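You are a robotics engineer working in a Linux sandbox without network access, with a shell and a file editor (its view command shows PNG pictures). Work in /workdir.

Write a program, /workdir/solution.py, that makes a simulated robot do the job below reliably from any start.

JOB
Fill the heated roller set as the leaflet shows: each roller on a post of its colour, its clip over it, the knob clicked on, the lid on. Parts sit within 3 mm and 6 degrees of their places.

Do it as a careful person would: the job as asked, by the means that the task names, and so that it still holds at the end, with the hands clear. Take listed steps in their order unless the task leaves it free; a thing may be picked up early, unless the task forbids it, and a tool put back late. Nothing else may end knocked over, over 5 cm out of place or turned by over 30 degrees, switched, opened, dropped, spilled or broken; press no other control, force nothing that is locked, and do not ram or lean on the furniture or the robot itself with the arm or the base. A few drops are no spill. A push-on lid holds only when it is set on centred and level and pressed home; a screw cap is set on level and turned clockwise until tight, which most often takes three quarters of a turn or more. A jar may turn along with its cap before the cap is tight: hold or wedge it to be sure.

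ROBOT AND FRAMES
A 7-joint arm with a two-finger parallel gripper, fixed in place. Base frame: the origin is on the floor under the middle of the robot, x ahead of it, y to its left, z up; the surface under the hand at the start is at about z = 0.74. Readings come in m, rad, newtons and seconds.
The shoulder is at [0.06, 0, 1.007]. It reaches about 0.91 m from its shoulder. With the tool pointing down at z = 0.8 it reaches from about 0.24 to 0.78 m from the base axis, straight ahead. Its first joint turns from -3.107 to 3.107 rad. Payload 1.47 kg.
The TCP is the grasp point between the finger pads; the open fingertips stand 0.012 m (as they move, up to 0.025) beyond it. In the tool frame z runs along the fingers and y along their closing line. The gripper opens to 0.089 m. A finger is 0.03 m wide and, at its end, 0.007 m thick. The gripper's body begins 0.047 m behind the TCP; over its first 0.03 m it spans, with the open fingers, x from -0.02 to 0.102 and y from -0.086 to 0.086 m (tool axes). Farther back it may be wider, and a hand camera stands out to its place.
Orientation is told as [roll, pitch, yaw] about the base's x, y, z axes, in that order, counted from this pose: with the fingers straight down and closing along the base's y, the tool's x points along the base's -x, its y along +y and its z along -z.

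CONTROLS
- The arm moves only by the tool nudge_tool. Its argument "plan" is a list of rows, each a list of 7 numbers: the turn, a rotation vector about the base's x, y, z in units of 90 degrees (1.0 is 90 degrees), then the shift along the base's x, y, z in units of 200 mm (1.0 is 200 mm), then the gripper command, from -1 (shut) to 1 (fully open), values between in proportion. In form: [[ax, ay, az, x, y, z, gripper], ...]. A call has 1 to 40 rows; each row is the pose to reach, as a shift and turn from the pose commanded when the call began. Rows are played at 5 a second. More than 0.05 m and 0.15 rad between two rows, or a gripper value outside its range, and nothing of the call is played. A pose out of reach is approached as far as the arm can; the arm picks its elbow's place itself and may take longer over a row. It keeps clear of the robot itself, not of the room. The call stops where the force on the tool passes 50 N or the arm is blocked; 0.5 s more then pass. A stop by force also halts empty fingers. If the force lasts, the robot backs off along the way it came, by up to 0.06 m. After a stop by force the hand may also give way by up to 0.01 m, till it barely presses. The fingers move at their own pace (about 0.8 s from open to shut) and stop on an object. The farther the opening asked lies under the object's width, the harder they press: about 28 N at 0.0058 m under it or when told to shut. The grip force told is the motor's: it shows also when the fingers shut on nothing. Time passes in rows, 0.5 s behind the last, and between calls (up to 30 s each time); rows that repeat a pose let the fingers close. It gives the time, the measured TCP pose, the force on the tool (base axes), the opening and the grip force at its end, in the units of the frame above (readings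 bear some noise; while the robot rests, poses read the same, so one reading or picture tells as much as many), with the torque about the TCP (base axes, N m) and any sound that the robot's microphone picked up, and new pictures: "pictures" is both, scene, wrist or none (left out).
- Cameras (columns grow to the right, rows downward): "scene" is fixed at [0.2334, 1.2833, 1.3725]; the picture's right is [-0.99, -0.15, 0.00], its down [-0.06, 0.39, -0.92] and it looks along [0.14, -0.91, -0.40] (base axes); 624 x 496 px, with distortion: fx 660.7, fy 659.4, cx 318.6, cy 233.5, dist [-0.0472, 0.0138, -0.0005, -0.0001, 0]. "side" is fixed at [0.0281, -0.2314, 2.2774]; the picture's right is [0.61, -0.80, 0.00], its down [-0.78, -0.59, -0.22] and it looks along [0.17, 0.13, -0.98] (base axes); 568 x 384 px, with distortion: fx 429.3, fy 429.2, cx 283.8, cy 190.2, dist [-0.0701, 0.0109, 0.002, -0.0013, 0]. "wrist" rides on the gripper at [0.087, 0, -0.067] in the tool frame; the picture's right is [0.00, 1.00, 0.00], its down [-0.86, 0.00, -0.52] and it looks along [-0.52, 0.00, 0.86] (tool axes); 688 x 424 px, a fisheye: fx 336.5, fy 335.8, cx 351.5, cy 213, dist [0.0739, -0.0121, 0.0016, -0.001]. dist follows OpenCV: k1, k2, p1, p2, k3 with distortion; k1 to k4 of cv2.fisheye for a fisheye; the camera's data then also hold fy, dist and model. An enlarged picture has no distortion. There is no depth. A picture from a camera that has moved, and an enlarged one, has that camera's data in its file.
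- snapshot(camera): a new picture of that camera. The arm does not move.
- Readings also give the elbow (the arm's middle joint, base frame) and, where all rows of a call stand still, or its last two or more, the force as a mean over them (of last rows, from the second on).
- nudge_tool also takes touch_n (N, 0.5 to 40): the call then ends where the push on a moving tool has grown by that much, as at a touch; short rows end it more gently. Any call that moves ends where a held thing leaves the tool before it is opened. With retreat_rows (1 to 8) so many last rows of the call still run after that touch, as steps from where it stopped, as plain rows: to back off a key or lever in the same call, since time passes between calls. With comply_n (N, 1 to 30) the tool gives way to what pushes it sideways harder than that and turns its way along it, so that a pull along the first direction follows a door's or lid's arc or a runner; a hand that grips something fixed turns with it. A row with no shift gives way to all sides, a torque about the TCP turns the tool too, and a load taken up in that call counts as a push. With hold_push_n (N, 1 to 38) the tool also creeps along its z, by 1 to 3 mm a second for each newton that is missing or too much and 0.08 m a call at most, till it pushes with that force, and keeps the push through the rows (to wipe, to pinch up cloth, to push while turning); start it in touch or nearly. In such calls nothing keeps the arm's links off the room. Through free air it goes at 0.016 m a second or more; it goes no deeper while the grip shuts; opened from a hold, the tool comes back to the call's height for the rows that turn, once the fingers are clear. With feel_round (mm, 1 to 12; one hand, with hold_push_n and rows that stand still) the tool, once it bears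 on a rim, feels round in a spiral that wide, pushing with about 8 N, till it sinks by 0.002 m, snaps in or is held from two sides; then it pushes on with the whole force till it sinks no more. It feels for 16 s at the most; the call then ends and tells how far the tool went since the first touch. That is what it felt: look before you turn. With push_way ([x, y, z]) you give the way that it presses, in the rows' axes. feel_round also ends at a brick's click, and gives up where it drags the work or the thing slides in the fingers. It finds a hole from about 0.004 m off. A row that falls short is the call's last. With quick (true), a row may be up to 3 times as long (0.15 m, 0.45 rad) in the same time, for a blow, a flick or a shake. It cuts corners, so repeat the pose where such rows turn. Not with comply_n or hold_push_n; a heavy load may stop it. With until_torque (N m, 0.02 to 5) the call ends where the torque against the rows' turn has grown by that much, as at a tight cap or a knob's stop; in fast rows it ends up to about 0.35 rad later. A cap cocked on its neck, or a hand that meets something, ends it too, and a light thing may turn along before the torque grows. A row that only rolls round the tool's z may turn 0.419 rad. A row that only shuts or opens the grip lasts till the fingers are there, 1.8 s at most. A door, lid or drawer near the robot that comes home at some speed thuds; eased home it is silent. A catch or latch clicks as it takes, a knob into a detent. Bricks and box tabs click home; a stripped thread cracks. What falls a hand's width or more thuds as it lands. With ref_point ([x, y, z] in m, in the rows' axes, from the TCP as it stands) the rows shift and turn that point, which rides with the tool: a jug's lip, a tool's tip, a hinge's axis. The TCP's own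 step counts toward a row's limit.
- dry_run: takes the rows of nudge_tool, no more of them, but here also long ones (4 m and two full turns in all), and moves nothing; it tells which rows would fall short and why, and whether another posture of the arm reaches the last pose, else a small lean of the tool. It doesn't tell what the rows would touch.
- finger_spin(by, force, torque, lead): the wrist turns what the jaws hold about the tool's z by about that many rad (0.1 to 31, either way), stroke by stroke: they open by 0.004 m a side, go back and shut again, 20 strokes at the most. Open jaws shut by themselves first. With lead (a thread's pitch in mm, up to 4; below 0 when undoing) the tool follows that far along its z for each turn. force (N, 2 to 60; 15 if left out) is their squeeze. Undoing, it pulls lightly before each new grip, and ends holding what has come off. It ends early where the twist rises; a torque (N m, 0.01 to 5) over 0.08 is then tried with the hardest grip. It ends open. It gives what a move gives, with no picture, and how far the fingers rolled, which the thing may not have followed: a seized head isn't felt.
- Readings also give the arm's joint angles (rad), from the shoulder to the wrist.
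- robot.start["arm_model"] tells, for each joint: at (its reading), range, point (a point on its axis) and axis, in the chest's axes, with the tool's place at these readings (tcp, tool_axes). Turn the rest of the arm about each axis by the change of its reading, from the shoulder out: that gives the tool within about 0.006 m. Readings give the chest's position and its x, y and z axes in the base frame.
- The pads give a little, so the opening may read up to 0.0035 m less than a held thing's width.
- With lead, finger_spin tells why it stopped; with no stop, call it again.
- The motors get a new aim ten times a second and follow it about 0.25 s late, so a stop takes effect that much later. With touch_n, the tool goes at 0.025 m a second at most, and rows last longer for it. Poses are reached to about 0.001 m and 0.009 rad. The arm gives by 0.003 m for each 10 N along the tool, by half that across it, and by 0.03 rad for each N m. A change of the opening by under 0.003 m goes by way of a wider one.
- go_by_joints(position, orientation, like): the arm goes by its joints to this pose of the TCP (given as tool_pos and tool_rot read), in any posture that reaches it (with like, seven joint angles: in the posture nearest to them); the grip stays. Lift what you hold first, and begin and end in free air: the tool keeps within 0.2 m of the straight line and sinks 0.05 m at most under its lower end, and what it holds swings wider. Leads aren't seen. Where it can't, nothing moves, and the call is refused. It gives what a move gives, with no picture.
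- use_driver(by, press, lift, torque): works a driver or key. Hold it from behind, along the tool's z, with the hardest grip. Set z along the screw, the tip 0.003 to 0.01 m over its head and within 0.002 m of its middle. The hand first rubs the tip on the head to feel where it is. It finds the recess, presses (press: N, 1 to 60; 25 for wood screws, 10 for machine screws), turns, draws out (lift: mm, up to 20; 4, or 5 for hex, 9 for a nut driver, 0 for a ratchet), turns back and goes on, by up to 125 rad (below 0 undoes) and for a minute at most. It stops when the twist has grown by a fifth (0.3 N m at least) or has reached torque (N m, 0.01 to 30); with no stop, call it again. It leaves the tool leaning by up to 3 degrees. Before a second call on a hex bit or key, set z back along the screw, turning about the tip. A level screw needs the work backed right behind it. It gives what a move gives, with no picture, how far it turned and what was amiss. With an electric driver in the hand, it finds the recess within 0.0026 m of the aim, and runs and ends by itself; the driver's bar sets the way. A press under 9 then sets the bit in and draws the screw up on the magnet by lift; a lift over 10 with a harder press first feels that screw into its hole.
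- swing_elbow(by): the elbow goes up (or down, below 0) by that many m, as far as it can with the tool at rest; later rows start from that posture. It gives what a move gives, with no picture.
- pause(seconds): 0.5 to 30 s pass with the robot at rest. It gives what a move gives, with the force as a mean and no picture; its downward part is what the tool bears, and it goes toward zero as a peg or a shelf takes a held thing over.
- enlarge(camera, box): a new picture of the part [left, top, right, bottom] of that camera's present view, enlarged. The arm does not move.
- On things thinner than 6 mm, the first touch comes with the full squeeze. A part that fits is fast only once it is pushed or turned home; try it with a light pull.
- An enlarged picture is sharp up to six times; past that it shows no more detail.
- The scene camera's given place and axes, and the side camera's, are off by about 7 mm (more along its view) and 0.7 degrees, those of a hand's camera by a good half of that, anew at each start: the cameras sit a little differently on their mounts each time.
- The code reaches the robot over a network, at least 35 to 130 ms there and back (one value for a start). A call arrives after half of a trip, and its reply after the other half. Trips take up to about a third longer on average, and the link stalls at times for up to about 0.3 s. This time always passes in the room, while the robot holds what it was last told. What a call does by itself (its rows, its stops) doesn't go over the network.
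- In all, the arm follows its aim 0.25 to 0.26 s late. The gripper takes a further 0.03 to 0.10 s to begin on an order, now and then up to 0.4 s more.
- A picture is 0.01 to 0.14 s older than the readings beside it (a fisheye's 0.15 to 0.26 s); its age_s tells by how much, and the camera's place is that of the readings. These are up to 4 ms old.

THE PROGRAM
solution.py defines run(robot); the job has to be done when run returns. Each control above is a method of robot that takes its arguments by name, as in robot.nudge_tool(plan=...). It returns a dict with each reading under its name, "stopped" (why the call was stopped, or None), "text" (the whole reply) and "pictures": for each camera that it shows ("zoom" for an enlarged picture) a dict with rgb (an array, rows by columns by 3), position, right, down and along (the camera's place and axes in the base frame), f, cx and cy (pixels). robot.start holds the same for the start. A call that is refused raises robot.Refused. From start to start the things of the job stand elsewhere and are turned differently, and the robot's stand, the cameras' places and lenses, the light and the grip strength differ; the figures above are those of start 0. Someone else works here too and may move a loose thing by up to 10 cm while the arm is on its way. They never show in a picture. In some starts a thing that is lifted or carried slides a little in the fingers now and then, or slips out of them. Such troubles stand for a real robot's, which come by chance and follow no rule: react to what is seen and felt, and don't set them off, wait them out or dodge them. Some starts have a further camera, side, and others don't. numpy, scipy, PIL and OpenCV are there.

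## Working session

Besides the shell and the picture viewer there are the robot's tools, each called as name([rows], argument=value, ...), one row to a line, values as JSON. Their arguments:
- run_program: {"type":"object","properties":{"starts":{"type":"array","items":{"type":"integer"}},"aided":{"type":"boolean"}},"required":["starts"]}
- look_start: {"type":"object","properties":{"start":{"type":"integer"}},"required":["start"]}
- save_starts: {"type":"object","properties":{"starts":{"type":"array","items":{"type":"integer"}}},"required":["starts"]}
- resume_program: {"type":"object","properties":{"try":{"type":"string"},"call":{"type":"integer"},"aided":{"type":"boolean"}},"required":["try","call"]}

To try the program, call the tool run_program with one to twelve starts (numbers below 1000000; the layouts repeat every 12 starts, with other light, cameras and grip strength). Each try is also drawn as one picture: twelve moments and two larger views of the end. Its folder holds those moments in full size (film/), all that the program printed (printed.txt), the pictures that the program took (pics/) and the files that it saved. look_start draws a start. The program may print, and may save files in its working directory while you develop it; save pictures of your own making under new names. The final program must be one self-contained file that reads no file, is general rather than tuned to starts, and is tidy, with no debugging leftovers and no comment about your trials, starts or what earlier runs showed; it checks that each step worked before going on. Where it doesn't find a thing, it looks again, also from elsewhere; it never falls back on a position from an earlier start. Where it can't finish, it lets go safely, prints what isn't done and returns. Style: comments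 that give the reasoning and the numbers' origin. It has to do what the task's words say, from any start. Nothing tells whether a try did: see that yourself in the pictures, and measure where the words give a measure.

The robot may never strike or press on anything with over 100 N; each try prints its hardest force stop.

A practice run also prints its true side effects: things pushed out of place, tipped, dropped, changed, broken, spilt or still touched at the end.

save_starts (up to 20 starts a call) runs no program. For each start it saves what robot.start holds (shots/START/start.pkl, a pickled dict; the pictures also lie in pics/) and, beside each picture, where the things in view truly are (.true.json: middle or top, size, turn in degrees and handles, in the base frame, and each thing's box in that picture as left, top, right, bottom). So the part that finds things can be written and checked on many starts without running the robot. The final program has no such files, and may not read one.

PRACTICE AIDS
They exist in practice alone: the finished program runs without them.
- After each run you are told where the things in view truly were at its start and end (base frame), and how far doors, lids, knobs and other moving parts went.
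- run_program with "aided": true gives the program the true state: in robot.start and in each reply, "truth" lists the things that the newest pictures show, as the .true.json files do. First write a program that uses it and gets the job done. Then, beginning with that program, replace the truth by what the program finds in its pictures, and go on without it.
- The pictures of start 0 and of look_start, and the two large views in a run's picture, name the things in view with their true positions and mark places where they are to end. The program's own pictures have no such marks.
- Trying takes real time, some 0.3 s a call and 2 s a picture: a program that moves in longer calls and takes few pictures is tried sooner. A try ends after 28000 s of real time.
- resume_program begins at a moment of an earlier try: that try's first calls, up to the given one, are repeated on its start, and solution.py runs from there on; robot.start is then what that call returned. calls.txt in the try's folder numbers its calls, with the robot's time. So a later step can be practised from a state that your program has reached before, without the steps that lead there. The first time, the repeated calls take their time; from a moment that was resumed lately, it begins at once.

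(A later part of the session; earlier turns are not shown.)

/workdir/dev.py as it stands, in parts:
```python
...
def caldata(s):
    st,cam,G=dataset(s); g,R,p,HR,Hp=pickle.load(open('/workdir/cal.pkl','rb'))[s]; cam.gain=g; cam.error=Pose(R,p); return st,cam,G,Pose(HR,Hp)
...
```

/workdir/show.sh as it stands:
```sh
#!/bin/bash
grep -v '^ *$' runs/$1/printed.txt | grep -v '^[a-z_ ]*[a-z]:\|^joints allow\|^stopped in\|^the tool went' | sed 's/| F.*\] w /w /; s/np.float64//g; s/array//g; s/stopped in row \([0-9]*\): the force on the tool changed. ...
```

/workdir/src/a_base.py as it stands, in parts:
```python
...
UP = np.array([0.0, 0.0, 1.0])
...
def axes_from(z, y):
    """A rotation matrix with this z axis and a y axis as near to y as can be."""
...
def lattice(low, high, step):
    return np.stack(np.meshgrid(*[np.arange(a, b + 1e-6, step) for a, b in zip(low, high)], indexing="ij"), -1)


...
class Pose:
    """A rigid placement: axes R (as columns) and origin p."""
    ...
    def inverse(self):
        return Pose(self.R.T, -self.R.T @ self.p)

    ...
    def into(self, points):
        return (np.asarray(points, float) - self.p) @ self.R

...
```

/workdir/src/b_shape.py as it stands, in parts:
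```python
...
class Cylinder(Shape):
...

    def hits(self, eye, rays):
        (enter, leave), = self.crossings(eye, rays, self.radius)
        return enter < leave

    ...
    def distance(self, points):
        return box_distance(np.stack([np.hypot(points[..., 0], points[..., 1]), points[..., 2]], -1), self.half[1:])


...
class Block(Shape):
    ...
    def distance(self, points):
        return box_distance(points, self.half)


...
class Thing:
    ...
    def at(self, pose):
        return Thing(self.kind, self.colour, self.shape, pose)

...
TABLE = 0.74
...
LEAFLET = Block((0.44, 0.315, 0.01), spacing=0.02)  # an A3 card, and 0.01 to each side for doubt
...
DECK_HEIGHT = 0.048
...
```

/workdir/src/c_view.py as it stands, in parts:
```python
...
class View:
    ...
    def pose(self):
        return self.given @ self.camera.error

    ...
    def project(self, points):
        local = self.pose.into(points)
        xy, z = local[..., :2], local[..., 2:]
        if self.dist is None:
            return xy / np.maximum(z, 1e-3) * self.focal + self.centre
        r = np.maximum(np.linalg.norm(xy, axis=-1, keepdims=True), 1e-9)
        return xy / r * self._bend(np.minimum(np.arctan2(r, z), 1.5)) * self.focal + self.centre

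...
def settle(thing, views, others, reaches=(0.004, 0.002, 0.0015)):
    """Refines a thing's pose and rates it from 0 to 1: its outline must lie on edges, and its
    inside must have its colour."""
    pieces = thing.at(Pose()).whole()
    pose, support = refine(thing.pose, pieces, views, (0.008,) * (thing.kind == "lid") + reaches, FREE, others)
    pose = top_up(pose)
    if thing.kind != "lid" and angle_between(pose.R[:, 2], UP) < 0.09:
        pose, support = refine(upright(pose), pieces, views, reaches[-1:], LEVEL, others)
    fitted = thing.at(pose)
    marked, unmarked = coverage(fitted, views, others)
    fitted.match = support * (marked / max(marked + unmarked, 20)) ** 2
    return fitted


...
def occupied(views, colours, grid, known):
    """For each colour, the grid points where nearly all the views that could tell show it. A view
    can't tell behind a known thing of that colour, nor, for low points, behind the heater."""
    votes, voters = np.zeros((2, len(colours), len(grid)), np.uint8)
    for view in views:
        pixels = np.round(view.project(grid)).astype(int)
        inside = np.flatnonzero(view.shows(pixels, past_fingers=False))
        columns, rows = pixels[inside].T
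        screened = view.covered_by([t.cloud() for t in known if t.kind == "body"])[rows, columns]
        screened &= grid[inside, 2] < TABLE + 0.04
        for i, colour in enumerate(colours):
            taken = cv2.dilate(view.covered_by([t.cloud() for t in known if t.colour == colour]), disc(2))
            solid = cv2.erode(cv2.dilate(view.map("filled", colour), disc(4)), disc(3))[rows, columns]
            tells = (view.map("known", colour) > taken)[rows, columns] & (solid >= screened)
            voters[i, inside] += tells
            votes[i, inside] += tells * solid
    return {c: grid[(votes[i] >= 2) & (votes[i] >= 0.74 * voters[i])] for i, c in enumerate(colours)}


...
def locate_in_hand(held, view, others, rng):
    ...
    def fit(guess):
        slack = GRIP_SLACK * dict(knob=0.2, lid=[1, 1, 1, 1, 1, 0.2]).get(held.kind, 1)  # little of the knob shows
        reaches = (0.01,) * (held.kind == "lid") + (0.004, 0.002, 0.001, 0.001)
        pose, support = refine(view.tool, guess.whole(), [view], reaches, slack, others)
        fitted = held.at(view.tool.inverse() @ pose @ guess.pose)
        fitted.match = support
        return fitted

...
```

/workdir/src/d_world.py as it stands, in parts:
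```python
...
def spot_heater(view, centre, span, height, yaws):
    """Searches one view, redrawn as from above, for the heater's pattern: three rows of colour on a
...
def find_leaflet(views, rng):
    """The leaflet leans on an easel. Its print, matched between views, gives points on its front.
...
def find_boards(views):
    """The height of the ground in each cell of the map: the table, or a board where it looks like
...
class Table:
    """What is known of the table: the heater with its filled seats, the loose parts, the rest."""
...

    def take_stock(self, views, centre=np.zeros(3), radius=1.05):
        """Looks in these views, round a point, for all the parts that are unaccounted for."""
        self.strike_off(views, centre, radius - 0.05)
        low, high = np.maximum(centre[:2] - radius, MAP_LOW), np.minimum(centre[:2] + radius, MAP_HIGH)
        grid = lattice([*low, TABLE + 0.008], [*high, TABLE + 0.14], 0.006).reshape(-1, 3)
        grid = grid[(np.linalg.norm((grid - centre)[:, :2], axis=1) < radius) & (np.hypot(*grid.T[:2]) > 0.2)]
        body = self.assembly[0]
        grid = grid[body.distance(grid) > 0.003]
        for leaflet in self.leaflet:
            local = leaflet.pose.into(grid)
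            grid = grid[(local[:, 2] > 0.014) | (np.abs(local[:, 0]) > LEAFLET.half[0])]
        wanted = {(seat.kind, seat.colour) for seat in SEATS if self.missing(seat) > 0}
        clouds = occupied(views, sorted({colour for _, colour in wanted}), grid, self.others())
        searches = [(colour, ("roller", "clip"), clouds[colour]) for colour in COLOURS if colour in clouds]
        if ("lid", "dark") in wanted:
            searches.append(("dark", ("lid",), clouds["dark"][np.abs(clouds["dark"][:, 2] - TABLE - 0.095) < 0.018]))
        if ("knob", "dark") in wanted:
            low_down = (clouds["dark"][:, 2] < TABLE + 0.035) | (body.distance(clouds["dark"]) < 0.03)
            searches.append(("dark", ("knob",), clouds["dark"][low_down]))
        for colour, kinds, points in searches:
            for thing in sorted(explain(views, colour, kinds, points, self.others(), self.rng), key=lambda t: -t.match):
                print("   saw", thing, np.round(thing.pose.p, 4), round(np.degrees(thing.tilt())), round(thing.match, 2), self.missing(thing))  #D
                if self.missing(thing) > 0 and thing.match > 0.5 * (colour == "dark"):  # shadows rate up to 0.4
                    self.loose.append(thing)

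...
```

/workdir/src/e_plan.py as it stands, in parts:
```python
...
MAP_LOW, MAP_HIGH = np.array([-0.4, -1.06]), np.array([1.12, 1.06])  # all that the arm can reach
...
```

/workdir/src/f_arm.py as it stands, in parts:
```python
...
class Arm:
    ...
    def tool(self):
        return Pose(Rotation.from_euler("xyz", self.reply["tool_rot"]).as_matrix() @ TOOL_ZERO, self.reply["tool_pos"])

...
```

run_program(starts=[0,1,2,3,4,5,6,7,8,9,10,11], aided=true)

```text
start 0: the program ran to its end; ended at 140 s after 77 calls; force stops 0; side effects: none; picture: runs/011_start0/film.png
truly, at the start (base frame, m): roller heater middle [0.393, -0.057, 0.79], turned 65.0 degrees; small heated roller middle [0.314, 0.38, 0.779], turned -59.0 degrees; small roller clip middle [0.251, -0.304, 0.768], turned 120.0 degrees; small heated roller middle [0.413, 0.221, 0.779], turned -169.0 degrees; small roller clip middle [0.368, -0.4, 0.776], turned -19.0 degrees; small heated roller middle [0.306, 0.184, 0.779], turned 97.0 degrees; small roller clip middle [0.647, -0.186, 0.752], turned -30.0 degrees; medium heated roller middle [0.71, 0.309, 0.771], turned -179.0 degrees; medium roller clip middle [0.447, -0.399, 0.776], turned -48.0 degrees; medium heated roller middle [0.274, 0.079, 0.754], turned -35.0 degrees; medium roller clip middle [0.458, -0.594, 0.768], turned -84.0 degrees; medium heated roller middle [0.482, 0.237, 0.779], turned 17.0 degrees; medium roller clip middle [0.347, -0.53, 0.768], turned -176.0 degrees; large heated roller middle [0.613, 0.28, 0.779], turned 70.0 degrees; large roller clip middle [0.458, 0.475, 0.768], turned -28.0 degrees; large heated roller middle [0.541, 0.451, 0.757], turned 179.0 degrees
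truly, at the end (base frame, m): roller heater middle [0.392, -0.056, 0.79], turned 65.0 degrees; small heated roller middle [0.314, 0.38, 0.779], turned -59.0 degrees; small roller clip middle [0.251, -0.304, 0.768], turned 120.0 degrees; small heated roller middle [0.413, 0.221, 0.779], turned -169.0 degrees; small roller clip middle [0.368, -0.4, 0.776], turned -19.0 degrees; small heated roller middle [0.306, 0.184, 0.779], turned 97.0 degrees; small roller clip middle [0.647, -0.186, 0.752], turned -30.0 degrees; medium heated roller middle [0.71, 0.309, 0.771], turned -179.0 degrees; medium roller clip middle [0.447, -0.399, 0.776], turned -48.0 degrees; medium heated roller middle [0.274, 0.079, 0.754], turned -35.0 degrees; medium roller clip middle [0.458, -0.594, 0.768], turned -84.0 degrees; medium heated roller middle [0.482, 0.237, 0.779], turned 17.0 degrees; medium roller clip middle [0.347, -0.53, 0.768], turned -176.0 degrees; large heated roller middle [0.613, 0.28, 0.779], turned 70.0 degrees; large roller clip middle [0.458, 0.475, 0.768], turned -28.0 degrees; large heated roller middle [0.541, 0.451, 0.757], turned 179.0 degrees

start 1: the program ran to its end; ended at 143 s after 75 calls; force stops 0; side effects: none; picture: runs/011_start1/film.png
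truly, at the start (base frame, m): roller heater middle [0.432, 0.305, 0.79], turned -38.0 degrees; small heated roller middle [0.106, 0.636, 0.771], turned 128.0 degrees; small roller clip middle [0.615, 0.002, 0.776], turned 124.0 degrees; small heated roller middle [0.11, 0.454, 0.779], turned 24.0 degrees; small roller clip middle [0.549, 0.218, 0.752], turned 49.0 degrees; small heated roller middle [0.075, 0.39, 0.771], turned -108.0 degrees; small roller clip middle [0.457, -0.01, 0.768], turned 142.0 degrees; medium heated roller middle [0.229, 0.494, 0.779], turned 129.0 degrees; medium roller clip middle [0.808, -0.029, 0.755], turned -153.0 degrees; medium heated roller middle [-0.022, 0.559, 0.771], turned 84.0 degrees; medium roller clip middle [0.396, 0.078, 0.768], turned 142.0 degrees; medium heated roller middle [0.096, 0.694, 0.771], turned -66.0 degrees; medium roller clip middle [0.686, -0.139, 0.755], turned -83.0 degrees; large heated roller middle [0.345, 0.553, 0.779], turned 42.0 degrees; large roller clip middle [0.227, 0.26, 0.757], turned -132.0 degrees; large heated roller middle [0.244, 0.648, 0.779], turned 174.0 degrees
truly, at the end (base frame, m): roller heater middle [0.432, 0.305, 0.79], turned -38.0 degrees; small heated roller middle [0.106, 0.636, 0.771], turned 128.0 degrees; small roller clip middle [0.615, 0.002, 0.776], turned 124.0 degrees; small heated roller middle [0.11, 0.454, 0.779], turned 24.0 degrees; small roller clip middle [0.549, 0.218, 0.752], turned 49.0 degrees; small heated roller middle [0.075, 0.39, 0.771], turned -108.0 degrees; small roller clip middle [0.457, -0.01, 0.768], turned 142.0 degrees; medium heated roller middle [0.229, 0.494, 0.779], turned 129.0 degrees; medium roller clip middle [0.808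, -0.029, 0.755], turned -153.0 degrees; medium heated roller middle [-0.022, 0.559, 0.771], turned 84.0 degrees; medium roller clip middle [0.396, 0.078, 0.768], turned 142.0 degrees; medium heated roller middle [0.096, 0.694, 0.771], turned -66.0 degrees; medium roller clip middle [0.686, -0.139, 0.755], turned -83.0 degrees; large heated roller middle [0.536, 0.067, 0.779], turned 114.0 degrees; large roller clip middle [0.227, 0.26, 0.757], turned -132.0 degrees; large heated roller middle [0.244, 0.648, 0.779], turned 174.0 degrees

start 2: the program ran to its end; ended at 144 s after 78 calls; force stops 0; side effects: none; picture: runs/011_start2/film.png
truly, at the start (base frame, m): roller heater middle [0.493, -0.049, 0.79], turned -91.0 degrees; small heated roller middle [0.282, 0.228, 0.771], turned -74.0 degrees; small roller clip middle [0.268, -0.335, 0.768], turned -25.0 degrees; small heated roller middle [0.265, 0.016, 0.771], turned 20.0 degrees; small roller clip middle [0.33, -0.444, 0.776], turned -152.0 degrees; small heated roller middle [0.488, 0.445, 0.771], turned -153.0 degrees; small roller clip middle [0.485, -0.56, 0.752], turned 173.0 degrees; medium heated roller middle [0.665, 0.303, 0.754], turned -86.0 degrees; medium roller clip middle [0.303, -0.095, 0.768], turned 56.0 degrees; medium heated roller middle [0.668, 0.235, 0.771], turned -40.0 degrees; medium roller clip middle [0.273, -0.428, 0.768], turned 89.0 degrees; medium heated roller middle [0.587, 0.08, 0.772], turned 141.0 degrees; medium roller clip middle [0.572, -0.233, 0.776], turned -113.0 degrees; large heated roller middle [0.721, 0.309, 0.771], turned 12.0 degrees; large roller clip middle [0.422, 0.084, 0.772], turned 154.0 degrees; large heated roller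 middle [0.305, 0.445, 0.771], turned -93.0 degrees
truly, at the end (base frame, m): roller heater middle [0.493, -0.049, 0.79], turned -91.0 degrees; small heated roller middle [0.282, 0.228, 0.771], turned -74.0 degrees; small roller clip middle [0.268, -0.335, 0.768], turned -25.0 degrees; small heated roller middle [0.265, 0.016, 0.771], turned 20.0 degrees; small roller clip middle [0.33, -0.444, 0.776], turned -152.0 degrees; small heated roller middle [0.488, 0.445, 0.771], turned -153.0 degrees; small roller clip middle [0.485, -0.56, 0.752], turned 173.0 degrees; medium heated roller middle [0.665, 0.303, 0.754], turned -86.0 degrees; medium roller clip middle [0.303, -0.095, 0.768], turned 56.0 degrees; medium heated roller middle [0.668, 0.235, 0.771], turned -40.0 degrees; medium roller clip middle [0.273, -0.428, 0.768], turned 89.0 degrees; medium heated roller middle [0.587, 0.08, 0.772], turned 141.0 degrees; medium roller clip middle [0.572, -0.233, 0.776], turned -113.0 degrees; large heated roller middle [0.721, 0.309, 0.771], turned 12.0 degrees; large roller clip middle [0.422, 0.084, 0.772], turned 154.0 degrees; large heated roller middle [0.344, 0.357, 0.779], turned 26.0 degrees

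start 3: the program ran to its end; ended at 143 s after 77 calls; force stops 0; side effects: none; picture: runs/011_start3/film.png
truly, at the start (base frame, m): roller heater middle [0.523, 0.347, 0.79], turned 36.0 degrees; small heated roller middle [0.285, 0.644, 0.779], turned -136.0 degrees; small roller clip middle [0.368, 0.215, 0.768], turned -64.0 degrees; small heated roller middle [0.284, 0.259, 0.771], turned -40.0 degrees; small roller clip middle [0.729, -0.075, 0.776], turned -163.0 degrees; small heated roller middle [0.179, 0.757, 0.771], turned 121.0 degrees; small roller clip middle [0.787, -0.085, 0.752], turned -144.0 degrees; medium heated roller middle [0.187, 0.424, 0.779], turned 41.0 degrees; medium roller clip middle [0.622, 0.026, 0.776], turned 149.0 degrees; medium heated roller middle [0.369, 0.706, 0.754], turned -46.0 degrees; medium roller clip middle [0.309, 0.307, 0.768], turned 88.0 degrees; medium heated roller middle [0.033, 0.619, 0.771], turned 175.0 degrees; medium roller clip middle [0.492, 0.158, 0.768], turned 162.0 degrees; large heated roller middle [0.307, 0.414, 0.779], turned 47.0 degrees; large roller clip middle [0.414, 0.629, 0.768], turned -163.0 degrees; large heated roller middle [0.132, 0.532, 0.779], turned 175.0 degrees
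truly, at the end (base frame, m): roller heater middle [0.522, 0.347, 0.79], turned 37.0 degrees; small heated roller middle [0.285, 0.644, 0.779], turned -136.0 degrees; small roller clip middle [0.368, 0.215, 0.768], turned -64.0 degrees; small heated roller middle [0.284, 0.259, 0.771], turned -40.0 degrees; small roller clip middle [0.729, -0.075, 0.776], turned -163.0 degrees; small heated roller middle [0.179, 0.757, 0.771], turned 121.0 degrees; small roller clip middle [0.787, -0.085, 0.752], turned -144.0 degrees; medium heated roller middle [0.187, 0.424, 0.779], turned 41.0 degrees; medium roller clip middle [0.622, 0.026, 0.776], turned 149.0 degrees; medium heated roller middle [0.369, 0.706, 0.754], turned -46.0 degrees; medium roller clip middle [0.309, 0.307, 0.768], turned 88.0 degrees; medium heated roller middle [0.033, 0.619, 0.771], turned 175.0 degrees; medium roller clip middle [0.492, 0.158, 0.768], turned 162.0 degrees; large heated roller middle [0.364, 0.513, 0.779], turned -177.0 degrees; large roller clip middle [0.414, 0.629, 0.768], turned -163.0 degrees; large heated roller middle [0.132, 0.532, 0.779], turned 175.0 degrees

start 4: the program did not end by itself; ended at 84 s after 58 calls; force stops 0; side effects: none; picture: runs/011_start4/film.png
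truly, at the start (base frame, m): roller heater middle [0.521, 0.313, 0.79], turned 42.0 degrees; small heated roller middle [0.389, 0.216, 0.771], turned 132.0 degrees; small roller clip middle [0.91, -0.062, 0.768], turned -117.0 degrees; small heated roller middle [0.211, 0.659, 0.771], turned -110.0 degrees; small roller clip middle [0.827, -0.148, 0.768], turned -63.0 degrees; small heated roller middle [0.267, 0.37, 0.779], turned 164.0 degrees; small roller clip middle [0.619, 0.152, 0.776], turned 150.0 degrees; medium heated roller middle [0.107, 0.583, 0.771], turned 72.0 degrees; medium roller clip middle [0.717, 0.175, 0.776], turned -103.0 degrees; medium heated roller middle [0.548, 0.508, 0.771], turned -145.0 degrees; medium roller clip middle [0.477, 0.143, 0.768], turned 62.0 degrees; medium heated roller middle [0.196, 0.598, 0.779], turned -146.0 degrees; medium roller clip middle [0.67, 0.108, 0.776], turned -164.0 degrees; large heated roller middle [0.276, 0.523, 0.779], turned -72.0 degrees; large roller clip middle [0.476, 0.675, 0.768], turned -106.0 degrees; large heated roller middle [0.368, 0.643, 0.779], turned -78.0 degrees
truly, at the end (base frame, m): roller heater middle [0.521, 0.313, 0.79], turned 42.0 degrees; small heated roller middle [0.389, 0.216, 0.771], turned 132.0 degrees; small roller clip middle [0.91, -0.062, 0.768], turned -117.0 degrees; small heated roller middle [0.211, 0.659, 0.771], turned -110.0 degrees; small roller clip middle [0.827, -0.148, 0.768], turned -63.0 degrees; small heated roller middle [0.267, 0.37, 0.779], turned 164.0 degrees; small roller clip middle [0.619, 0.152, 0.776], turned 150.0 degrees; medium heated roller middle [0.107, 0.583, 0.771], turned 72.0 degrees; medium roller clip middle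 [0.717, 0.175, 0.776], turned -103.0 degrees; medium heated roller middle [0.548, 0.508, 0.771], turned -145.0 degrees; medium roller clip middle [0.477, 0.143, 0.768], turned 62.0 degrees; medium heated roller middle [0.196, 0.598, 0.779], turned -146.0 degrees; medium roller clip middle [0.67, 0.108, 0.776], turned -164.0 degrees; large heated roller middle [0.276, 0.523, 0.779], turned -72.0 degrees; large roller clip middle [0.476, 0.675, 0.768], turned -106.0 degrees; large heated roller middle [0.368, 0.643, 0.779], turned -78.0 degrees
41 46.3 heater 0.7944158911705017 | F [-0.3, -0.3, 0.2] w 0.0888 
58 84.1 calibrated 0.00013 [0.5104 0.3256 0.7879] 42.01 | F [-0.1, 1.1, -0.3] w 0.0888

start 5: the program ran to its end; ended at 186 s after 105 calls; force stops 0; side effects: none; picture: runs/011_start5/film.png
truly, at the start (base frame, m): roller heater middle [0.411, 0.283, 0.79], turned -131.0 degrees; small heated roller middle [0.16, 0.517, 0.779], turned 35.0 degrees; small roller clip middle [0.663, -0.105, 0.776], turned 15.0 degrees; small heated roller middle [0.003, 0.465, 0.771], turned -130.0 degrees; small roller clip middle [0.535, 0.214, 0.752], turned 25.0 degrees; small heated roller middle [0.281, 0.622, 0.779], turned -169.0 degrees; small roller clip middle [0.577, 0.019, 0.776], turned 48.0 degrees; medium heated roller middle [0.078, 0.53, 0.779], turned -3.0 degrees; medium roller clip middle [0.699, -0.177, 0.768], turned -98.0 degrees; medium heated roller middle [0.242, 0.377, 0.779], turned -134.0 degrees; medium roller clip middle [0.661, 0.247, 0.776], turned 22.0 degrees; medium heated roller middle [0.159, 0.396, 0.779], turned -33.0 degrees; medium roller clip middle [0.611, 0.09, 0.776], turned 21.0 degrees; large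 heated roller middle [0.069, 0.388, 0.757], turned -39.0 degrees; large roller clip middle [0.207, 0.767, 0.768], turned 144.0 degrees; large heated roller middle [0.228, 0.496, 0.779], turned 179.0 degrees
truly, at the end (base frame, m): roller heater middle [0.411, 0.283, 0.79], turned -131.0 degrees; small heated roller middle [0.16, 0.517, 0.779], turned 35.0 degrees; small roller clip middle [0.663, -0.105, 0.776], turned 15.0 degrees; small heated roller middle [0.003, 0.465, 0.771], turned -130.0 degrees; small roller clip middle [0.535, 0.214, 0.752], turned 25.0 degrees; small heated roller middle [0.281, 0.622, 0.779], turned -169.0 degrees; small roller clip middle [0.577, 0.019, 0.776], turned 48.0 degrees; medium heated roller middle [0.078, 0.53, 0.779], turned -3.0 degrees; medium roller clip middle [0.699, -0.177, 0.768], turned -98.0 degrees; medium heated roller middle [0.242, 0.377, 0.779], turned -134.0 degrees; medium roller clip middle [0.661, 0.247, 0.776], turned 22.0 degrees; medium heated roller middle [0.159, 0.396, 0.779], turned -33.0 degrees; medium roller clip middle [0.611, 0.09, 0.776], turned 21.0 degrees; large heated roller middle [0.069, 0.388, 0.757], turned -39.0 degrees; large roller clip middle [0.207, 0.767, 0.768], turned 144.0 degrees; large heated roller middle [0.27, 0.525, 0.766], turned 127.0 degrees

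start 6: the program did not end by itself; ended at 81 s after 53 calls; force stops 0; side effects: none; picture: runs/011_start6/film.png
truly, at the start (base frame, m): roller heater middle [0.528, 0.394, 0.79], turned -46.0 degrees; small heated roller middle [0.456, 0.505, 0.77], turned -98.0 degrees; small roller clip middle [0.827, 0.023, 0.776], turned 26.0 degrees; small heated roller middle [0.261, 0.397, 0.779], turned 30.0 degrees; small roller clip middle [0.465, 0.166, 0.768], turned 102.0 degrees; small heated roller middle [0.464, 0.774, 0.771], turned 103.0 degrees; small roller clip middle [0.653, 0.279, 0.768], turned -130.0 degrees; medium heated roller middle [0.44, 0.239, 0.771], turned -122.0 degrees; medium roller clip middle [0.656, -0.011, 0.776], turned 80.0 degrees; medium heated roller middle [0.346, 0.568, 0.779], turned -168.0 degrees; medium roller clip middle [0.598, 0.199, 0.755], turned -40.0 degrees; medium heated roller middle [0.223, 0.806, 0.771], turned -33.0 degrees; medium roller clip middle [0.71, -0.131, 0.755], turned 143.0 degrees; large heated roller middle [0.318, 0.275, 0.771], turned 18.0 degrees; large roller clip middle [0.154, 0.503, 0.776], turned -115.0 degrees; large heated roller middle [0.153, 0.705, 0.771], turned 132.0 degrees
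truly, at the end (base frame, m): roller heater middle [0.528, 0.394, 0.79], turned -46.0 degrees; small heated roller middle [0.456, 0.505, 0.77], turned -98.0 degrees; small roller clip middle [0.827, 0.023, 0.776], turned 26.0 degrees; small heated roller middle [0.261, 0.397, 0.779], turned 30.0 degrees; small roller clip middle [0.465, 0.166, 0.768], turned 102.0 degrees; small heated roller middle [0.464, 0.774, 0.771], turned 103.0 degrees; small roller clip middle [0.653, 0.279, 0.768], turned -130.0 degrees; medium heated roller middle [0.44, 0.239, 0.771], turned -122.0 degrees; medium roller clip middle [0.656, -0.011, 0.776], turned 80.0 degrees; medium heated roller middle [0.346, 0.568, 0.779], turned -168.0 degrees; medium roller clip middle [0.598, 0.199, 0.755], turned -40.0 degrees; medium heated roller middle [0.223, 0.806, 0.771], turned -33.0 degrees; medium roller clip middle [0.71, -0.131, 0.755], turned 143.0 degrees; large heated roller middle [0.318, 0.275, 0.771], turned 18.0 degrees; large roller clip middle [0.154, 0.503, 0.776], turned -115.0 degrees; large heated roller middle [0.153, 0.705, 0.771], turned 132.0 degrees
40 47.3 heater 0.7812751531600952 | F [0.2, -0.7, 0.4] w 0.0887 
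53 80.8 calibrated 0.00011 [0.5408 0.4074 0.7872] -45.63 | F [0.0, -0.6, -1.4] w 0.0887

start 7: the program did not end by itself; ended at 78 s after 57 calls; force stops 0; side effects: none; picture: runs/011_start7/film.png
truly, at the start (base frame, m): roller heater middle [0.363, 0.266, 0.79], turned -141.0 degrees; small heated roller middle [0.001, 0.662, 0.771], turned 146.0 degrees; small roller clip middle [0.616, 0.032, 0.776], turned 127.0 degrees; small heated roller middle [0.03, 0.518, 0.779], turned -178.0 degrees; small roller clip middle [0.64, -0.143, 0.768], turned -9.0 degrees; small heated roller middle [0.056, 0.411, 0.771], turned 82.0 degrees; small roller clip middle [0.494, 0.371, 0.768], turned -55.0 degrees; medium heated roller middle [0.339, 0.675, 0.771], turned 79.0 degrees; medium roller clip middle [0.566, -0.077, 0.776], turned -97.0 degrees; medium heated roller middle [-0.077, 0.584, 0.771], turned -35.0 degrees; medium roller clip middle [0.475, -0.028, 0.768], turned -118.0 degrees; medium heated roller middle [0.123, 0.47, 0.779], turned -36.0 degrees; medium roller clip middle [0.595, 0.326, 0.755], turned -56.0 degrees; large heated roller middle [0.398, 0.478, 0.771], turned 124.0 degrees; large roller clip middle [0.247, 0.783, 0.768], turned 114.0 degrees; large heated roller middle [0.165, 0.311, 0.771], turned 155.0 degrees
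truly, at the end (base frame, m): roller heater middle [0.363, 0.266, 0.79], turned -141.0 degrees; small heated roller middle [0.001, 0.662, 0.771], turned 146.0 degrees; small roller clip middle [0.616, 0.032, 0.776], turned 127.0 degrees; small heated roller middle [0.03, 0.518, 0.779], turned -178.0 degrees; small roller clip middle [0.64, -0.143, 0.768], turned -9.0 degrees; small heated roller middle [0.056, 0.411, 0.771], turned 82.0 degrees; small roller clip middle [0.494, 0.371, 0.768], turned -55.0 degrees; medium heated roller middle [0.339, 0.675, 0.771], turned 79.0 degrees; medium roller clip middle [0.566, -0.077, 0.776], turned -97.0 degrees; medium heated roller middle [-0.077, 0.584, 0.771], turned -35.0 degrees; medium roller clip middle [0.475, -0.028, 0.768], turned -118.0 degrees; medium heated roller middle [0.123, 0.47, 0.779], turned -36.0 degrees; medium roller clip middle [0.595, 0.326, 0.755], turned -56.0 degrees; large heated roller middle [0.398, 0.478, 0.771], turned 124.0 degrees; large roller clip middle [0.247, 0.783, 0.768], turned 114.0 degrees; large heated roller middle [0.165, 0.311, 0.771], turned 155.0 degrees
40 41.3 heater 0.8036110997200012 | F [0.5, -0.2, 0.4] w 0.0889 
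57 77.8 calibrated 0.00012 [0.3734 0.2523 0.7873] -140.8 | F [-0.2, -0.3, -0.4] w 0.0889

start 8: the program ran to its end; ended at 150 s after 87 calls; force stops 0; side effects: none; picture: runs/011_start8/film.png
truly, at the start (base frame, m): roller heater middle [0.451, 0.359, 0.79], turned 59.0 degrees; small heated roller middle [0.153, 0.46, 0.779], turned 49.0 degrees; small roller clip middle [0.517, 0.119, 0.776], turned 113.0 degrees; small heated roller middle [0.184, 0.529, 0.779], turned 21.0 degrees; small roller clip middle [0.74, -0.052, 0.768], turned -151.0 degrees; small heated roller middle [0.166, 0.65, 0.779], turned -141.0 degrees; small roller clip middle [0.38, 0.206, 0.768], turned -162.0 degrees; medium heated roller middle [0.127, 0.745, 0.771], turned 130.0 degrees; medium roller clip middle [0.305, 0.264, 0.768], turned -179.0 degrees; medium heated roller middle [0.241, 0.603, 0.779], turned 139.0 degrees; medium roller clip middle [0.459, 0.062, 0.768], turned -118.0 degrees; medium heated roller middle [0.121, 0.494, 0.779], turned -133.0 degrees; medium roller clip middle [0.575, 0.005, 0.776], turned -149.0 degrees; large heated roller middle [0.055, 0.738, 0.771], turned -128.0 degrees; large roller clip middle [0.432, 0.53, 0.757], turned -127.0 degrees; large heated roller middle [0.023, 0.674, 0.771], turned -103.0 degrees
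truly, at the end (base frame, m): roller heater middle [0.4, 0.361, 0.79], turned 59.0 degrees; small heated roller middle [0.153, 0.46, 0.779], turned 49.0 degrees; small roller clip middle [0.517, 0.119, 0.776], turned 113.0 degrees; small heated roller middle [0.184, 0.529, 0.779], turned 21.0 degrees; small roller clip middle [0.74, -0.052, 0.768], turned -151.0 degrees; small heated roller middle [0.166, 0.65, 0.779], turned -141.0 degrees; small roller clip middle [0.38, 0.206, 0.768], turned -162.0 degrees; medium heated roller middle [0.127, 0.745, 0.771], turned 130.0 degrees; medium roller clip middle [0.305, 0.264, 0.768], turned -179.0 degrees; medium heated roller middle [0.241, 0.603, 0.779], turned 139.0 degrees; medium roller clip middle [0.459, 0.062, 0.768], turned -118.0 degrees; medium heated roller middle [0.121, 0.494, 0.779], turned -133.0 degrees; medium roller clip middle [0.575, 0.005, 0.776], turned -149.0 degrees; large heated roller middle [0.055, 0.738, 0.771], turned -128.0 degrees; large roller clip middle [0.432, 0.53, 0.757], turned -127.0 degrees; large heated roller middle [0.023, 0.674, 0.771], turned -103.0 degrees

start 9: the program ran to its end; ended at 141 s after 79 calls; force stops 0; side effects: none; picture: runs/011_start9/film.png
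truly, at the start (base frame, m): roller heater middle [0.414, -0.155, 0.79], turned -93.0 degrees; small heated roller middle [0.423, 0.265, 0.779], turned 79.0 degrees; small roller clip middle [0.474, -0.677, 0.768], turned 30.0 degrees; small heated roller middle [0.263, 0.05, 0.771], turned 103.0 degrees; small roller clip middle [0.382, -0.437, 0.776], turned 108.0 degrees; small heated roller middle [0.33, -0.012, 0.771], turned -75.0 degrees; small roller clip middle [0.3, -0.653, 0.768], turned -50.0 degrees; medium heated roller middle [0.606, -0.12, 0.771], turned -99.0 degrees; medium roller clip middle [0.481, -0.346, 0.776], turned -125.0 degrees; medium heated roller middle [0.449, 0.347, 0.771], turned 27.0 degrees; medium roller clip middle [0.456, -0.507, 0.776], turned -11.0 degrees; medium heated roller middle [0.724, 0.199, 0.771], turned 144.0 degrees; medium roller clip middle [0.44, -0.433, 0.776], turned 54.0 degrees; large heated roller middle [0.425, 0.072, 0.779], turned 91.0 degrees; large roller clip middle [0.275, 0.207, 0.757], turned 0.0 degrees; large heated roller middle [0.486, 0.283, 0.779], turned 8.0 degrees
truly, at the end (base frame, m): roller heater middle [0.413, -0.154, 0.79], turned -93.0 degrees; small heated roller middle [0.423, 0.265, 0.779], turned 79.0 degrees; small roller clip middle [0.474, -0.677, 0.768], turned 30.0 degrees; small heated roller middle [0.263, 0.05, 0.771], turned 103.0 degrees; small roller clip middle [0.382, -0.437, 0.776], turned 108.0 degrees; small heated roller middle [0.33, -0.012, 0.771], turned -75.0 degrees; small roller clip middle [0.3, -0.653, 0.768], turned -50.0 degrees; medium heated roller middle [0.606, -0.12, 0.771], turned -99.0 degrees; medium roller clip middle [0.481, -0.346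, 0.776], turned -125.0 degrees; medium heated roller middle [0.449, 0.347, 0.771], turned 27.0 degrees; medium roller clip middle [0.456, -0.507, 0.776], turned -11.0 degrees; medium heated roller middle [0.724, 0.199, 0.771], turned 144.0 degrees; medium roller clip middle [0.44, -0.433, 0.776], turned 54.0 degrees; large heated roller middle [0.54, 0.058, 0.779], turned -146.0 degrees; large roller clip middle [0.275, 0.207, 0.757], turned 0.0 degrees; large heated roller middle [0.486, 0.283, 0.779], turned 8.0 degrees

start 10: the program ran to its end; ended at 136 s after 76 calls; force stops 0; side effects: none; picture: runs/011_start10/film.png
truly, at the start (base frame, m): roller heater middle [0.487, -0.1, 0.79], turned -88.0 degrees; small heated roller middle [0.32, 0.307, 0.779], turned -120.0 degrees; small roller clip middle [0.398, -0.6, 0.768], turned -41.0 degrees; small heated roller middle [0.334, 0.403, 0.771], turned 74.0 degrees; small roller clip middle [0.406, -0.509, 0.776], turned 99.0 degrees; small heated roller middle [0.286, -0.004, 0.771], turned 70.0 degrees; small roller clip middle [0.437, -0.234, 0.752], turned -10.0 degrees; medium heated roller middle [0.436, 0.435, 0.771], turned 96.0 degrees; medium roller clip middle [0.493, -0.241, 0.768], turned -5.0 degrees; medium heated roller middle [0.419, 0.193, 0.779], turned 101.0 degrees; medium roller clip middle [0.339, -0.077, 0.768], turned 164.0 degrees; medium heated roller middle [0.262, 0.218, 0.771], turned -77.0 degrees; medium roller clip middle [0.418, -0.367, 0.776], turned 27.0 degrees; large heated roller middle [0.31, 0.088, 0.779], turned -41.0 degrees; large roller clip middle [0.578, 0.293, 0.776], turned 118.0 degrees; large heated roller middle [0.488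, 0.221, 0.779], turned -174.0 degrees
truly, at the end (base frame, m): roller heater middle [0.487, -0.1, 0.79], turned -88.0 degrees; small heated roller middle [0.32, 0.307, 0.779], turned -120.0 degrees; small roller clip middle [0.398, -0.6, 0.768], turned -41.0 degrees; small heated roller middle [0.334, 0.403, 0.771], turned 74.0 degrees; small roller clip middle [0.406, -0.509, 0.776], turned 99.0 degrees; small heated roller middle [0.286, -0.004, 0.771], turned 70.0 degrees; small roller clip middle [0.437, -0.234, 0.752], turned -10.0 degrees; medium heated roller middle [0.436, 0.435, 0.771], turned 96.0 degrees; medium roller clip middle [0.493, -0.241, 0.768], turned -5.0 degrees; medium heated roller middle [0.419, 0.193, 0.779], turned 101.0 degrees; medium roller clip middle [0.339, -0.077, 0.768], turned 164.0 degrees; medium heated roller middle [0.262, 0.218, 0.771], turned -77.0 degrees; medium roller clip middle [0.418, -0.367, 0.776], turned 27.0 degrees; large heated roller middle [0.31, 0.088, 0.779], turned -41.0 degrees; large roller clip middle [0.578, 0.293, 0.776], turned 118.0 degrees; large heated roller middle [0.548, 0.164, 0.779], turned -69.0 degrees

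start 11: the program ran to its end; ended at 149 s after 78 calls; force stops 0; side effects: none; picture: runs/011_start11/film.png
truly, at the start (base frame, m): roller heater middle [0.476, 0.266, 0.79], turned -46.0 degrees; small heated roller middle [0.359, 0.51, 0.779], turned 49.0 degrees; small roller clip middle [0.488, -0.052, 0.752], turned 125.0 degrees; small heated roller middle [0.308, 0.305, 0.771], turned -82.0 degrees; small roller clip middle [0.428, 0.106, 0.768], turned 24.0 degrees; small heated roller middle [0.144, 0.404, 0.779], turned 137.0 degrees; small roller clip middle [0.404, 0.038, 0.768], turned 129.0 degrees; medium heated roller middle [0.165, 0.291, 0.771], turned 64.0 degrees; medium roller clip middle [0.813, -0.086, 0.755], turned -144.0 degrees; medium heated roller middle [0.128, 0.613, 0.771], turned 19.0 degrees; medium roller clip middle [0.661, -0.015, 0.776], turned -143.0 degrees; medium heated roller middle [0.437, 0.56, 0.755], turned -47.0 degrees; medium roller clip middle [0.684, 0.254, 0.768], turned 62.0 degrees; large heated roller middle [0.026, 0.414, 0.771], turned 121.0 degrees; large roller clip middle [0.374, 0.445, 0.776], turned 146.0 degrees; large heated roller middle [0.317, 0.617, 0.779], turned -166.0 degrees
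truly, at the end (base frame, m): roller heater middle [0.476, 0.266, 0.79], turned -46.0 degrees; small heated roller middle [0.359, 0.51, 0.779], turned 49.0 degrees; small roller clip middle [0.488, -0.052, 0.752], turned 125.0 degrees; small heated roller middle [0.308, 0.305, 0.771], turned -82.0 degrees; small roller clip middle [0.428, 0.106, 0.768], turned 24.0 degrees; small heated roller middle [0.144, 0.404, 0.779], turned 137.0 degrees; small roller clip middle [0.404, 0.038, 0.768], turned 129.0 degrees; medium heated roller middle [0.165, 0.291, 0.771], turned 64.0 degrees; medium roller clip middle [0.813, -0.086, 0.755], turned -144.0 degrees; medium heated roller middle [0.128, 0.613, 0.771], turned 19.0 degrees; medium roller clip middle [0.661, -0.015, 0.776], turned -143.0 degrees; medium heated roller middle [0.437, 0.56, 0.755], turned -47.0 degrees; medium roller clip middle [0.684, 0.254, 0.768], turned 62.0 degrees; large heated roller middle [0.026, 0.414, 0.771], turned 121.0 degrees; large roller clip middle [0.374, 0.445, 0.776], turned 146.0 degrees; large heated roller middle [0.317, 0.617, 0.779], turned -166.0 degrees
```

```bash
cd /workdir && ./show.sh 011_start0 | grep -v saw | tail -32; ./show.sh 011_start8 | grep -v saw | head -14;  ./show.sh 011_start5 | grep -v saw | head -24; free -m; cat /sys/fs/cgroup/memory.max /sys/fs/cgroup/memory.peak /sys/fs/cgroup/memory.events 2>/dev/null; tail -3 runs/011_start4/calls.txt; ls runs/011_start4
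```

```text
56 78.1 PICK purple roller [0.447 0.376 0.779] tilt 0 hand 0 cost 0.27 0.052 w 0.089 
62 110.0 look [ 0.5 -0.9 -0.7] [-0.   0.  -5.1] 0.91 w 0.0521 
63 112.3 down [ 0.5 -1.1 -1. ] w 0.0521 
64 114.0 shut [ 0.5 -1.1 -0.6] 0.036 w 0.0362 
65 115.6 landing ((0.14), (0.0), ([ 0.33 , -0.029,  0.819])) w 0.0362 
   heater [ 0.02 -0.22] -2.3 1.0
69 119.0 in hand [ 1.5  0.4 -0.2] [ 0.1  0.1 -0.3] 0.82 w 0.0362 
70 124.3 lowered [ 0.3  0.7 -0.1]  w 0.0362 TOUCH
Traceback (most recent call last):
  File "solution.py", line 1932, in run
    job.work()
    ~~~~~~~~^^
  File "solution.py", line 1914, in work
    self.advance(part)
    ~~~~~~~~~~~~^^^^^^
  File "solution.py", line 1891, in advance
    self.move_part(*choice, tries=1 if part.kind == "lid" else 2)
    ~~~~~~~~~~~~~~^^^^^^^^^^^^^^^^^^^^^^^^^^^^^^^^^^^^^^^^^^^^^^^
  File "solution.py", line 1861, in move_part
    seat = self.pick(thing, grasp) and self.deliver(grasp.width, tries)
                                       ~~~~~~~~~~~~^^^^^^^^^^^^^^^^^^^^
  File "solution.py", line 1794, in deliver
    if goal and self.seat_part(goal):
                ~~~~~~~~~~~~~~^^^^^^
  File "solution.py", line 1764, in seat_part
    for force in dict(knob=(25, 38), lid=(15,)).get(kind, (10,) * (short > 0.0035)):
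                                                          ~~~~~~^~~~~~~~~~~~~~~~~~
TypeError: can't multiply sequence by non-int of type 'numpy.bool'
70 124.3 ANYHOW w 0.0362 TOUCH
74 135.8 lowered [-0.8  1.6  7.4]  w 0.0356 TOUCH
Not done: purple roller (3), purple clip (3), teal roller (3), teal clip (3), pink roller (3), pink clip (3), knob (1), lid (1)
real 275.85383558273315                                                                                                                                                   
40 41.7 heater 0.7729012370109558 w 0.0887 
55 76.7 calibrated 0.00018 [0.4371 0.3681 0.7881] 58.99 w 0.0887 
55 76.7 PICK purple roller [0.241 0.312 0.772] tilt 0 hand 0 cost 0.14 0.052 w 0.0887 
60 107.4 look [-0.5 -0.2 -0.6] [ 0.  -0.   5.2] 0.93 w 0.0519 
61 109.6 down [0.7 0.2 0.5] w 0.0519 
62 110.7 shut [0.6 0.7 1.8] 0.036 w 0.0351 
63 112.3 landing ((0.02), (0.0), ([0.393, 0.394, 0.819])) w 0.0351 
   heater [0.02 2.21] -12.4 0.01
   heater [0.48 3.51] 5.8 0.02
72 120.5 HEATER AGAIN 0.4949452877044678 [0.38612134 0.37110058 0.78811487] w 0.0351 
   heater [0.39 0.81] -0.1 0.98
   heater [-0.03  0.08] 0.8 1.0
75 125.4 landing ((0.01), (0.0), ([0.342, 0.396, 0.819])) w 0.0351 
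   heater [-0.58 -0.23] -1.3 0.96
42 45.7 heater 0.7521441578865051 w 0.0887 
57 78.5 calibrated 0.00013 [0.4252 0.2718 0.7878] -130.5 w 0.0887 
57 78.5 PICK purple roller [0.228 0.495 0.779] tilt 0 hand 0 cost 0.25 0.052 w 0.0887 
62 109.8 look [ 0.1  0.1 -1.1] [ 0.  -0.  -2.7] 0.82 w 0.0518 
63 112.0 down [-0.3 -0.6  0.6] w 0.0518 
64 113.2 shut [-0.4 -0.7  0.7] 0.036 w 0.035 
65 115.0 DROPPED [0.229 0.496 0.946]  w 0.0 stopped in row 5: the held thing left the tool; the commanded pose is now the measured one
66 116.1 SEARCH [0.2289 0.4964 0.9465] w 0.0408 
79 129.4 PICK purple roller [0.171 0.589 0.779] tilt 0 hand 0 cost 0.27 0.052 w 0.0885 
84 143.9 look [ 0.6 -0.1 -0.8] [-0.  -0.  10.2] 0.86 w 0.0517 
84 143.9 PICK purple roller [0.171 0.589 0.778] tilt 0 hand 0 cost 0.24 0.052 w 0.0517 
90 156.8 look [-0.1 -0.2 -0.4] [ 0.  0. -2.] 0.84 w 0.0517 
91 158.9 down [-0.1  0.4  0.6] w 0.0517 
92 160.1 shut [-0.2  0.3  0.7] 0.036 w 0.0357 
93 161.6 landing ((0.13), (0.0), ([0.464, 0.239, 0.819])) w 0.0357 
   heater [-0.22  0.07] 0.0 0.97
97 165.6 in hand [ 0.   0.  -1.5] [ 0.1 -0.4  0.2] 0.98 w 0.0357 
98 170.5 lowered [-2.   0.8  0.4]  w 0.0353 
Traceback (most recent call last):
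  File "solution.py", line 1932, in run
    job.work()
    ~~~~~~~~^^
  File "solution.py", line 1914, in work
    self.advance(part)
Mem:            3984         328        3676          13         200        3656
Swap:              0           0           0
56 82.8 s go_by_joints
57 84.1 s pause
58 84.2 s enlarge
calls.txt
film
film.png
log.pkl
pics
printed.txt
solution.py
```

```bash
cd /workdir && (dmesg 2>/dev/null | grep -i -E "oom|killed" | tail -3 | cut -c1-200); export OMP_NUM_THREADS=1 OPENBLAS_NUM_THREADS=1; cat > u12.py <<'E'
from t6 import *
import resource,dev
def m(s): print(s,resource.getrusage(0).ru_maxrss//1024,round(time.time()-t0,1))
t0=time.time(); m('import')
st,cam,G,H=caldata(4); sv=G[0][1]; rng=np.random.default_rng(0); m('data')
[spot_heater(view, view.pose.p, 0.25, TABLE + DECK_HEIGHT, np.arange(0, 2 * np.pi, 0.1)) for view in sv]; m('spot')
find_leaflet(sv,rng); m('leaflet'); find_boards(sv); m('boards')
with contextlib.redirect_stdout(io.StringIO()): T=Table(H,sv,rng)
m(len(T.loose))
E
python u12.py
```

```text
import 81 0.0
data 117 0.1
spot 262 13.7
leaflet 346 14.5
boards 346 15.1
20 566 30.1
```

```bash
cd /workdir && export OMP_NUM_THREADS=1 OPENBLAS_NUM_THREADS=1; python - <<'E'
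p='src/d_world.py'; s=open(p).read()
a=s.index("        low, high = np.maximum(centre[:2] - radius"); b=s.index("        wanted = {")
s=s[:a]+'''        grid, body = np.concatenate(list(self._free_space(centre, radius))), self.assembly[0]
'''+s[b:]
s=s.replace('''    def take_stock(''','''    def _free_space(self, centre, radius):
        """Layer by layer, the points round a place where a loose part could be."""
        low, high = np.maximum(centre[:2] - radius, MAP_LOW), np.minimum(centre[:2] + radius, MAP_HIGH)
        floor = lattice([*low, 0], [*high, 0], 0.006).reshape(-1, 3)
        floor = floor[(np.linalg.norm((floor - centre)[:, :2], axis=1) < radius) & (np.linalg.norm(floor, axis=1) > 0.2)]
        for height in np.arange(0.008, 0.141, 0.006):
            layer = floor + (TABLE + height) * UP
            layer = layer[self.assembly[0].distance(layer) > 0.003]
            for leaflet in self.leaflet:
                local = leaflet.pose.into(layer)
                layer = layer[(local[:, 2] > 0.014) | (np.abs(local[:, 0]) > LEAFLET.half[0])]
            yield layer.astype(np.float32)

    def take_stock(''')
open(p,'w').write(s)
p='src/c_view.py'; s=open(p).read()
s=s.replace("pixels = np.round(view.project(grid)).astype(int)","pixels = np.concatenate([np.round(view.project(part)).astype(np.int32) for part in np.array_split(grid, 40)])")
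s=s.replace("    fitted = thing.at(pose)\n","    fitted = thing.found_at(pose)\n")
s=s.replace("fitted = held.at(view.tool.inverse() @ pose @ guess.pose)","fitted = held.found_at(view.tool.inverse() @ pose @ guess.pose)")
open(p,'w').write(s)
p='src/b_shape.py'; s=open(p).read()
s=s.replace('''    def hits(self, eye, rays):
        return self.shape.hits(''','''    def found_at(self, pose):
        """The same, but a round thing keeps its spin, which no picture can tell."""
        return self.at(Pose(axes_from(pose.R[:, 2], self.pose.R[:, 1]), pose.p) if self.kind in ("roller", "knob") else pose)

    def hits(self, eye, rays):
        return self.shape.hits(''')
open(p,'w').write(s)
p='src/g_job.py'; s=open(p).read()
s=s.replace("(10,) * (short > 0.0035))","(10,) if short > 0.0035 else ())")
open(p,'w').write(s)
E
python u12.py; ./build.sh; for i in 0 1 2 3 8 9 10 11; do ./show.sh 011_start$i | grep -E "look|in hand|lowered|DROP" | head -3| cut -c1-80; done
```

```text
import 82 0.0
data 118 0.1
spot 264 13.6
leaflet 348 14.4
boards 348 15.0
20 398 29.5
62 110.0 look [ 0.5 -0.9 -0.7] [-0.   0.  -5.1] 0.91 w 0.0521 
69 119.0 in hand [ 1.5  0.4 -0.2] [ 0.1  0.1 -0.3] 0.82 w 0.0362 
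70 124.3 lowered [ 0.3  0.7 -0.1]  w 0.0362 TOUCH
60 110.0 look [-0.   0.6 -1.3] [ 0.  -0.   8.8] 0.92 w 0.0521 
67 121.9 in hand [ 1.4  0.5 -1.5] [-0.  -0.3  0.4] 0.92 w 0.0347 
68 128.0 lowered [ 0.4 -0.4  0.4]  w 0.0347 TOUCH
62 110.9 look [-0.3  0.  -0.6] [0.  0.  4.5] 0.91 w 0.0518 
70 121.5 in hand [ 1.2  0.3 -0.5] [-0.  -0.1 -0.1] 0.98 w 0.0361 
71 126.6 lowered [-0.1  0.4 -0. ]  w 0.0361 
62 111.4 look [ 0.4 -0.1  0.1] [ 0.  -0.   2.7] 0.92 w 0.0517 
69 119.8 in hand [ 0.6 -0.1  0.2] [-0.  -0.2  0. ] 0.99 w 0.0361 
70 125.6 lowered [ 0.1 -0.3  0.1]  w 0.0361 
60 107.4 look [-0.5 -0.2 -0.6] [ 0.  -0.   5.2] 0.93 w 0.0519 
79 128.3 in hand [-1.2  0.5 -0.3] [ 0.1 -0.1  0.1] 1.0 w 0.0351 
80 133.2 lowered [-0.6  0.5 -0. ]  w 0.0351 
64 109.9 look [ 0.  -0.4 -0.1] [ 0. -0.  6.] 0.92 w 0.0518 
71 118.9 in hand [-0.  -0.5 -0.3] [-0.  -0.1 -0.2] 0.98 w 0.0359 
72 123.9 lowered [-0.5  0.1  0. ]  w 0.0359 
61 105.9 look [ 0.2 -0.2 -0.9] [ 0.   0.  -4.5] 0.78 w 0.0521 
68 115.2 in hand [-0.2 -0.1 -0.7] [-0.  -0.3 -0.1] 0.7 w 0.0362 
69 120.3 lowered [-0.1  0.5 -0. ]  w 0.0362 
63 118.6 look [ 0.   0.4 -1.9] [ 0.  -0.   3.8] 0.93 w 0.0522 
70 127.4 in hand [ 1.1 -0.1  3. ] [-0.2 -0.3 -0. ] 0.97 w 0.0361 
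71 132.4 lowered [ 0.7 -0.8 -0.1]  w 0.0361 
```

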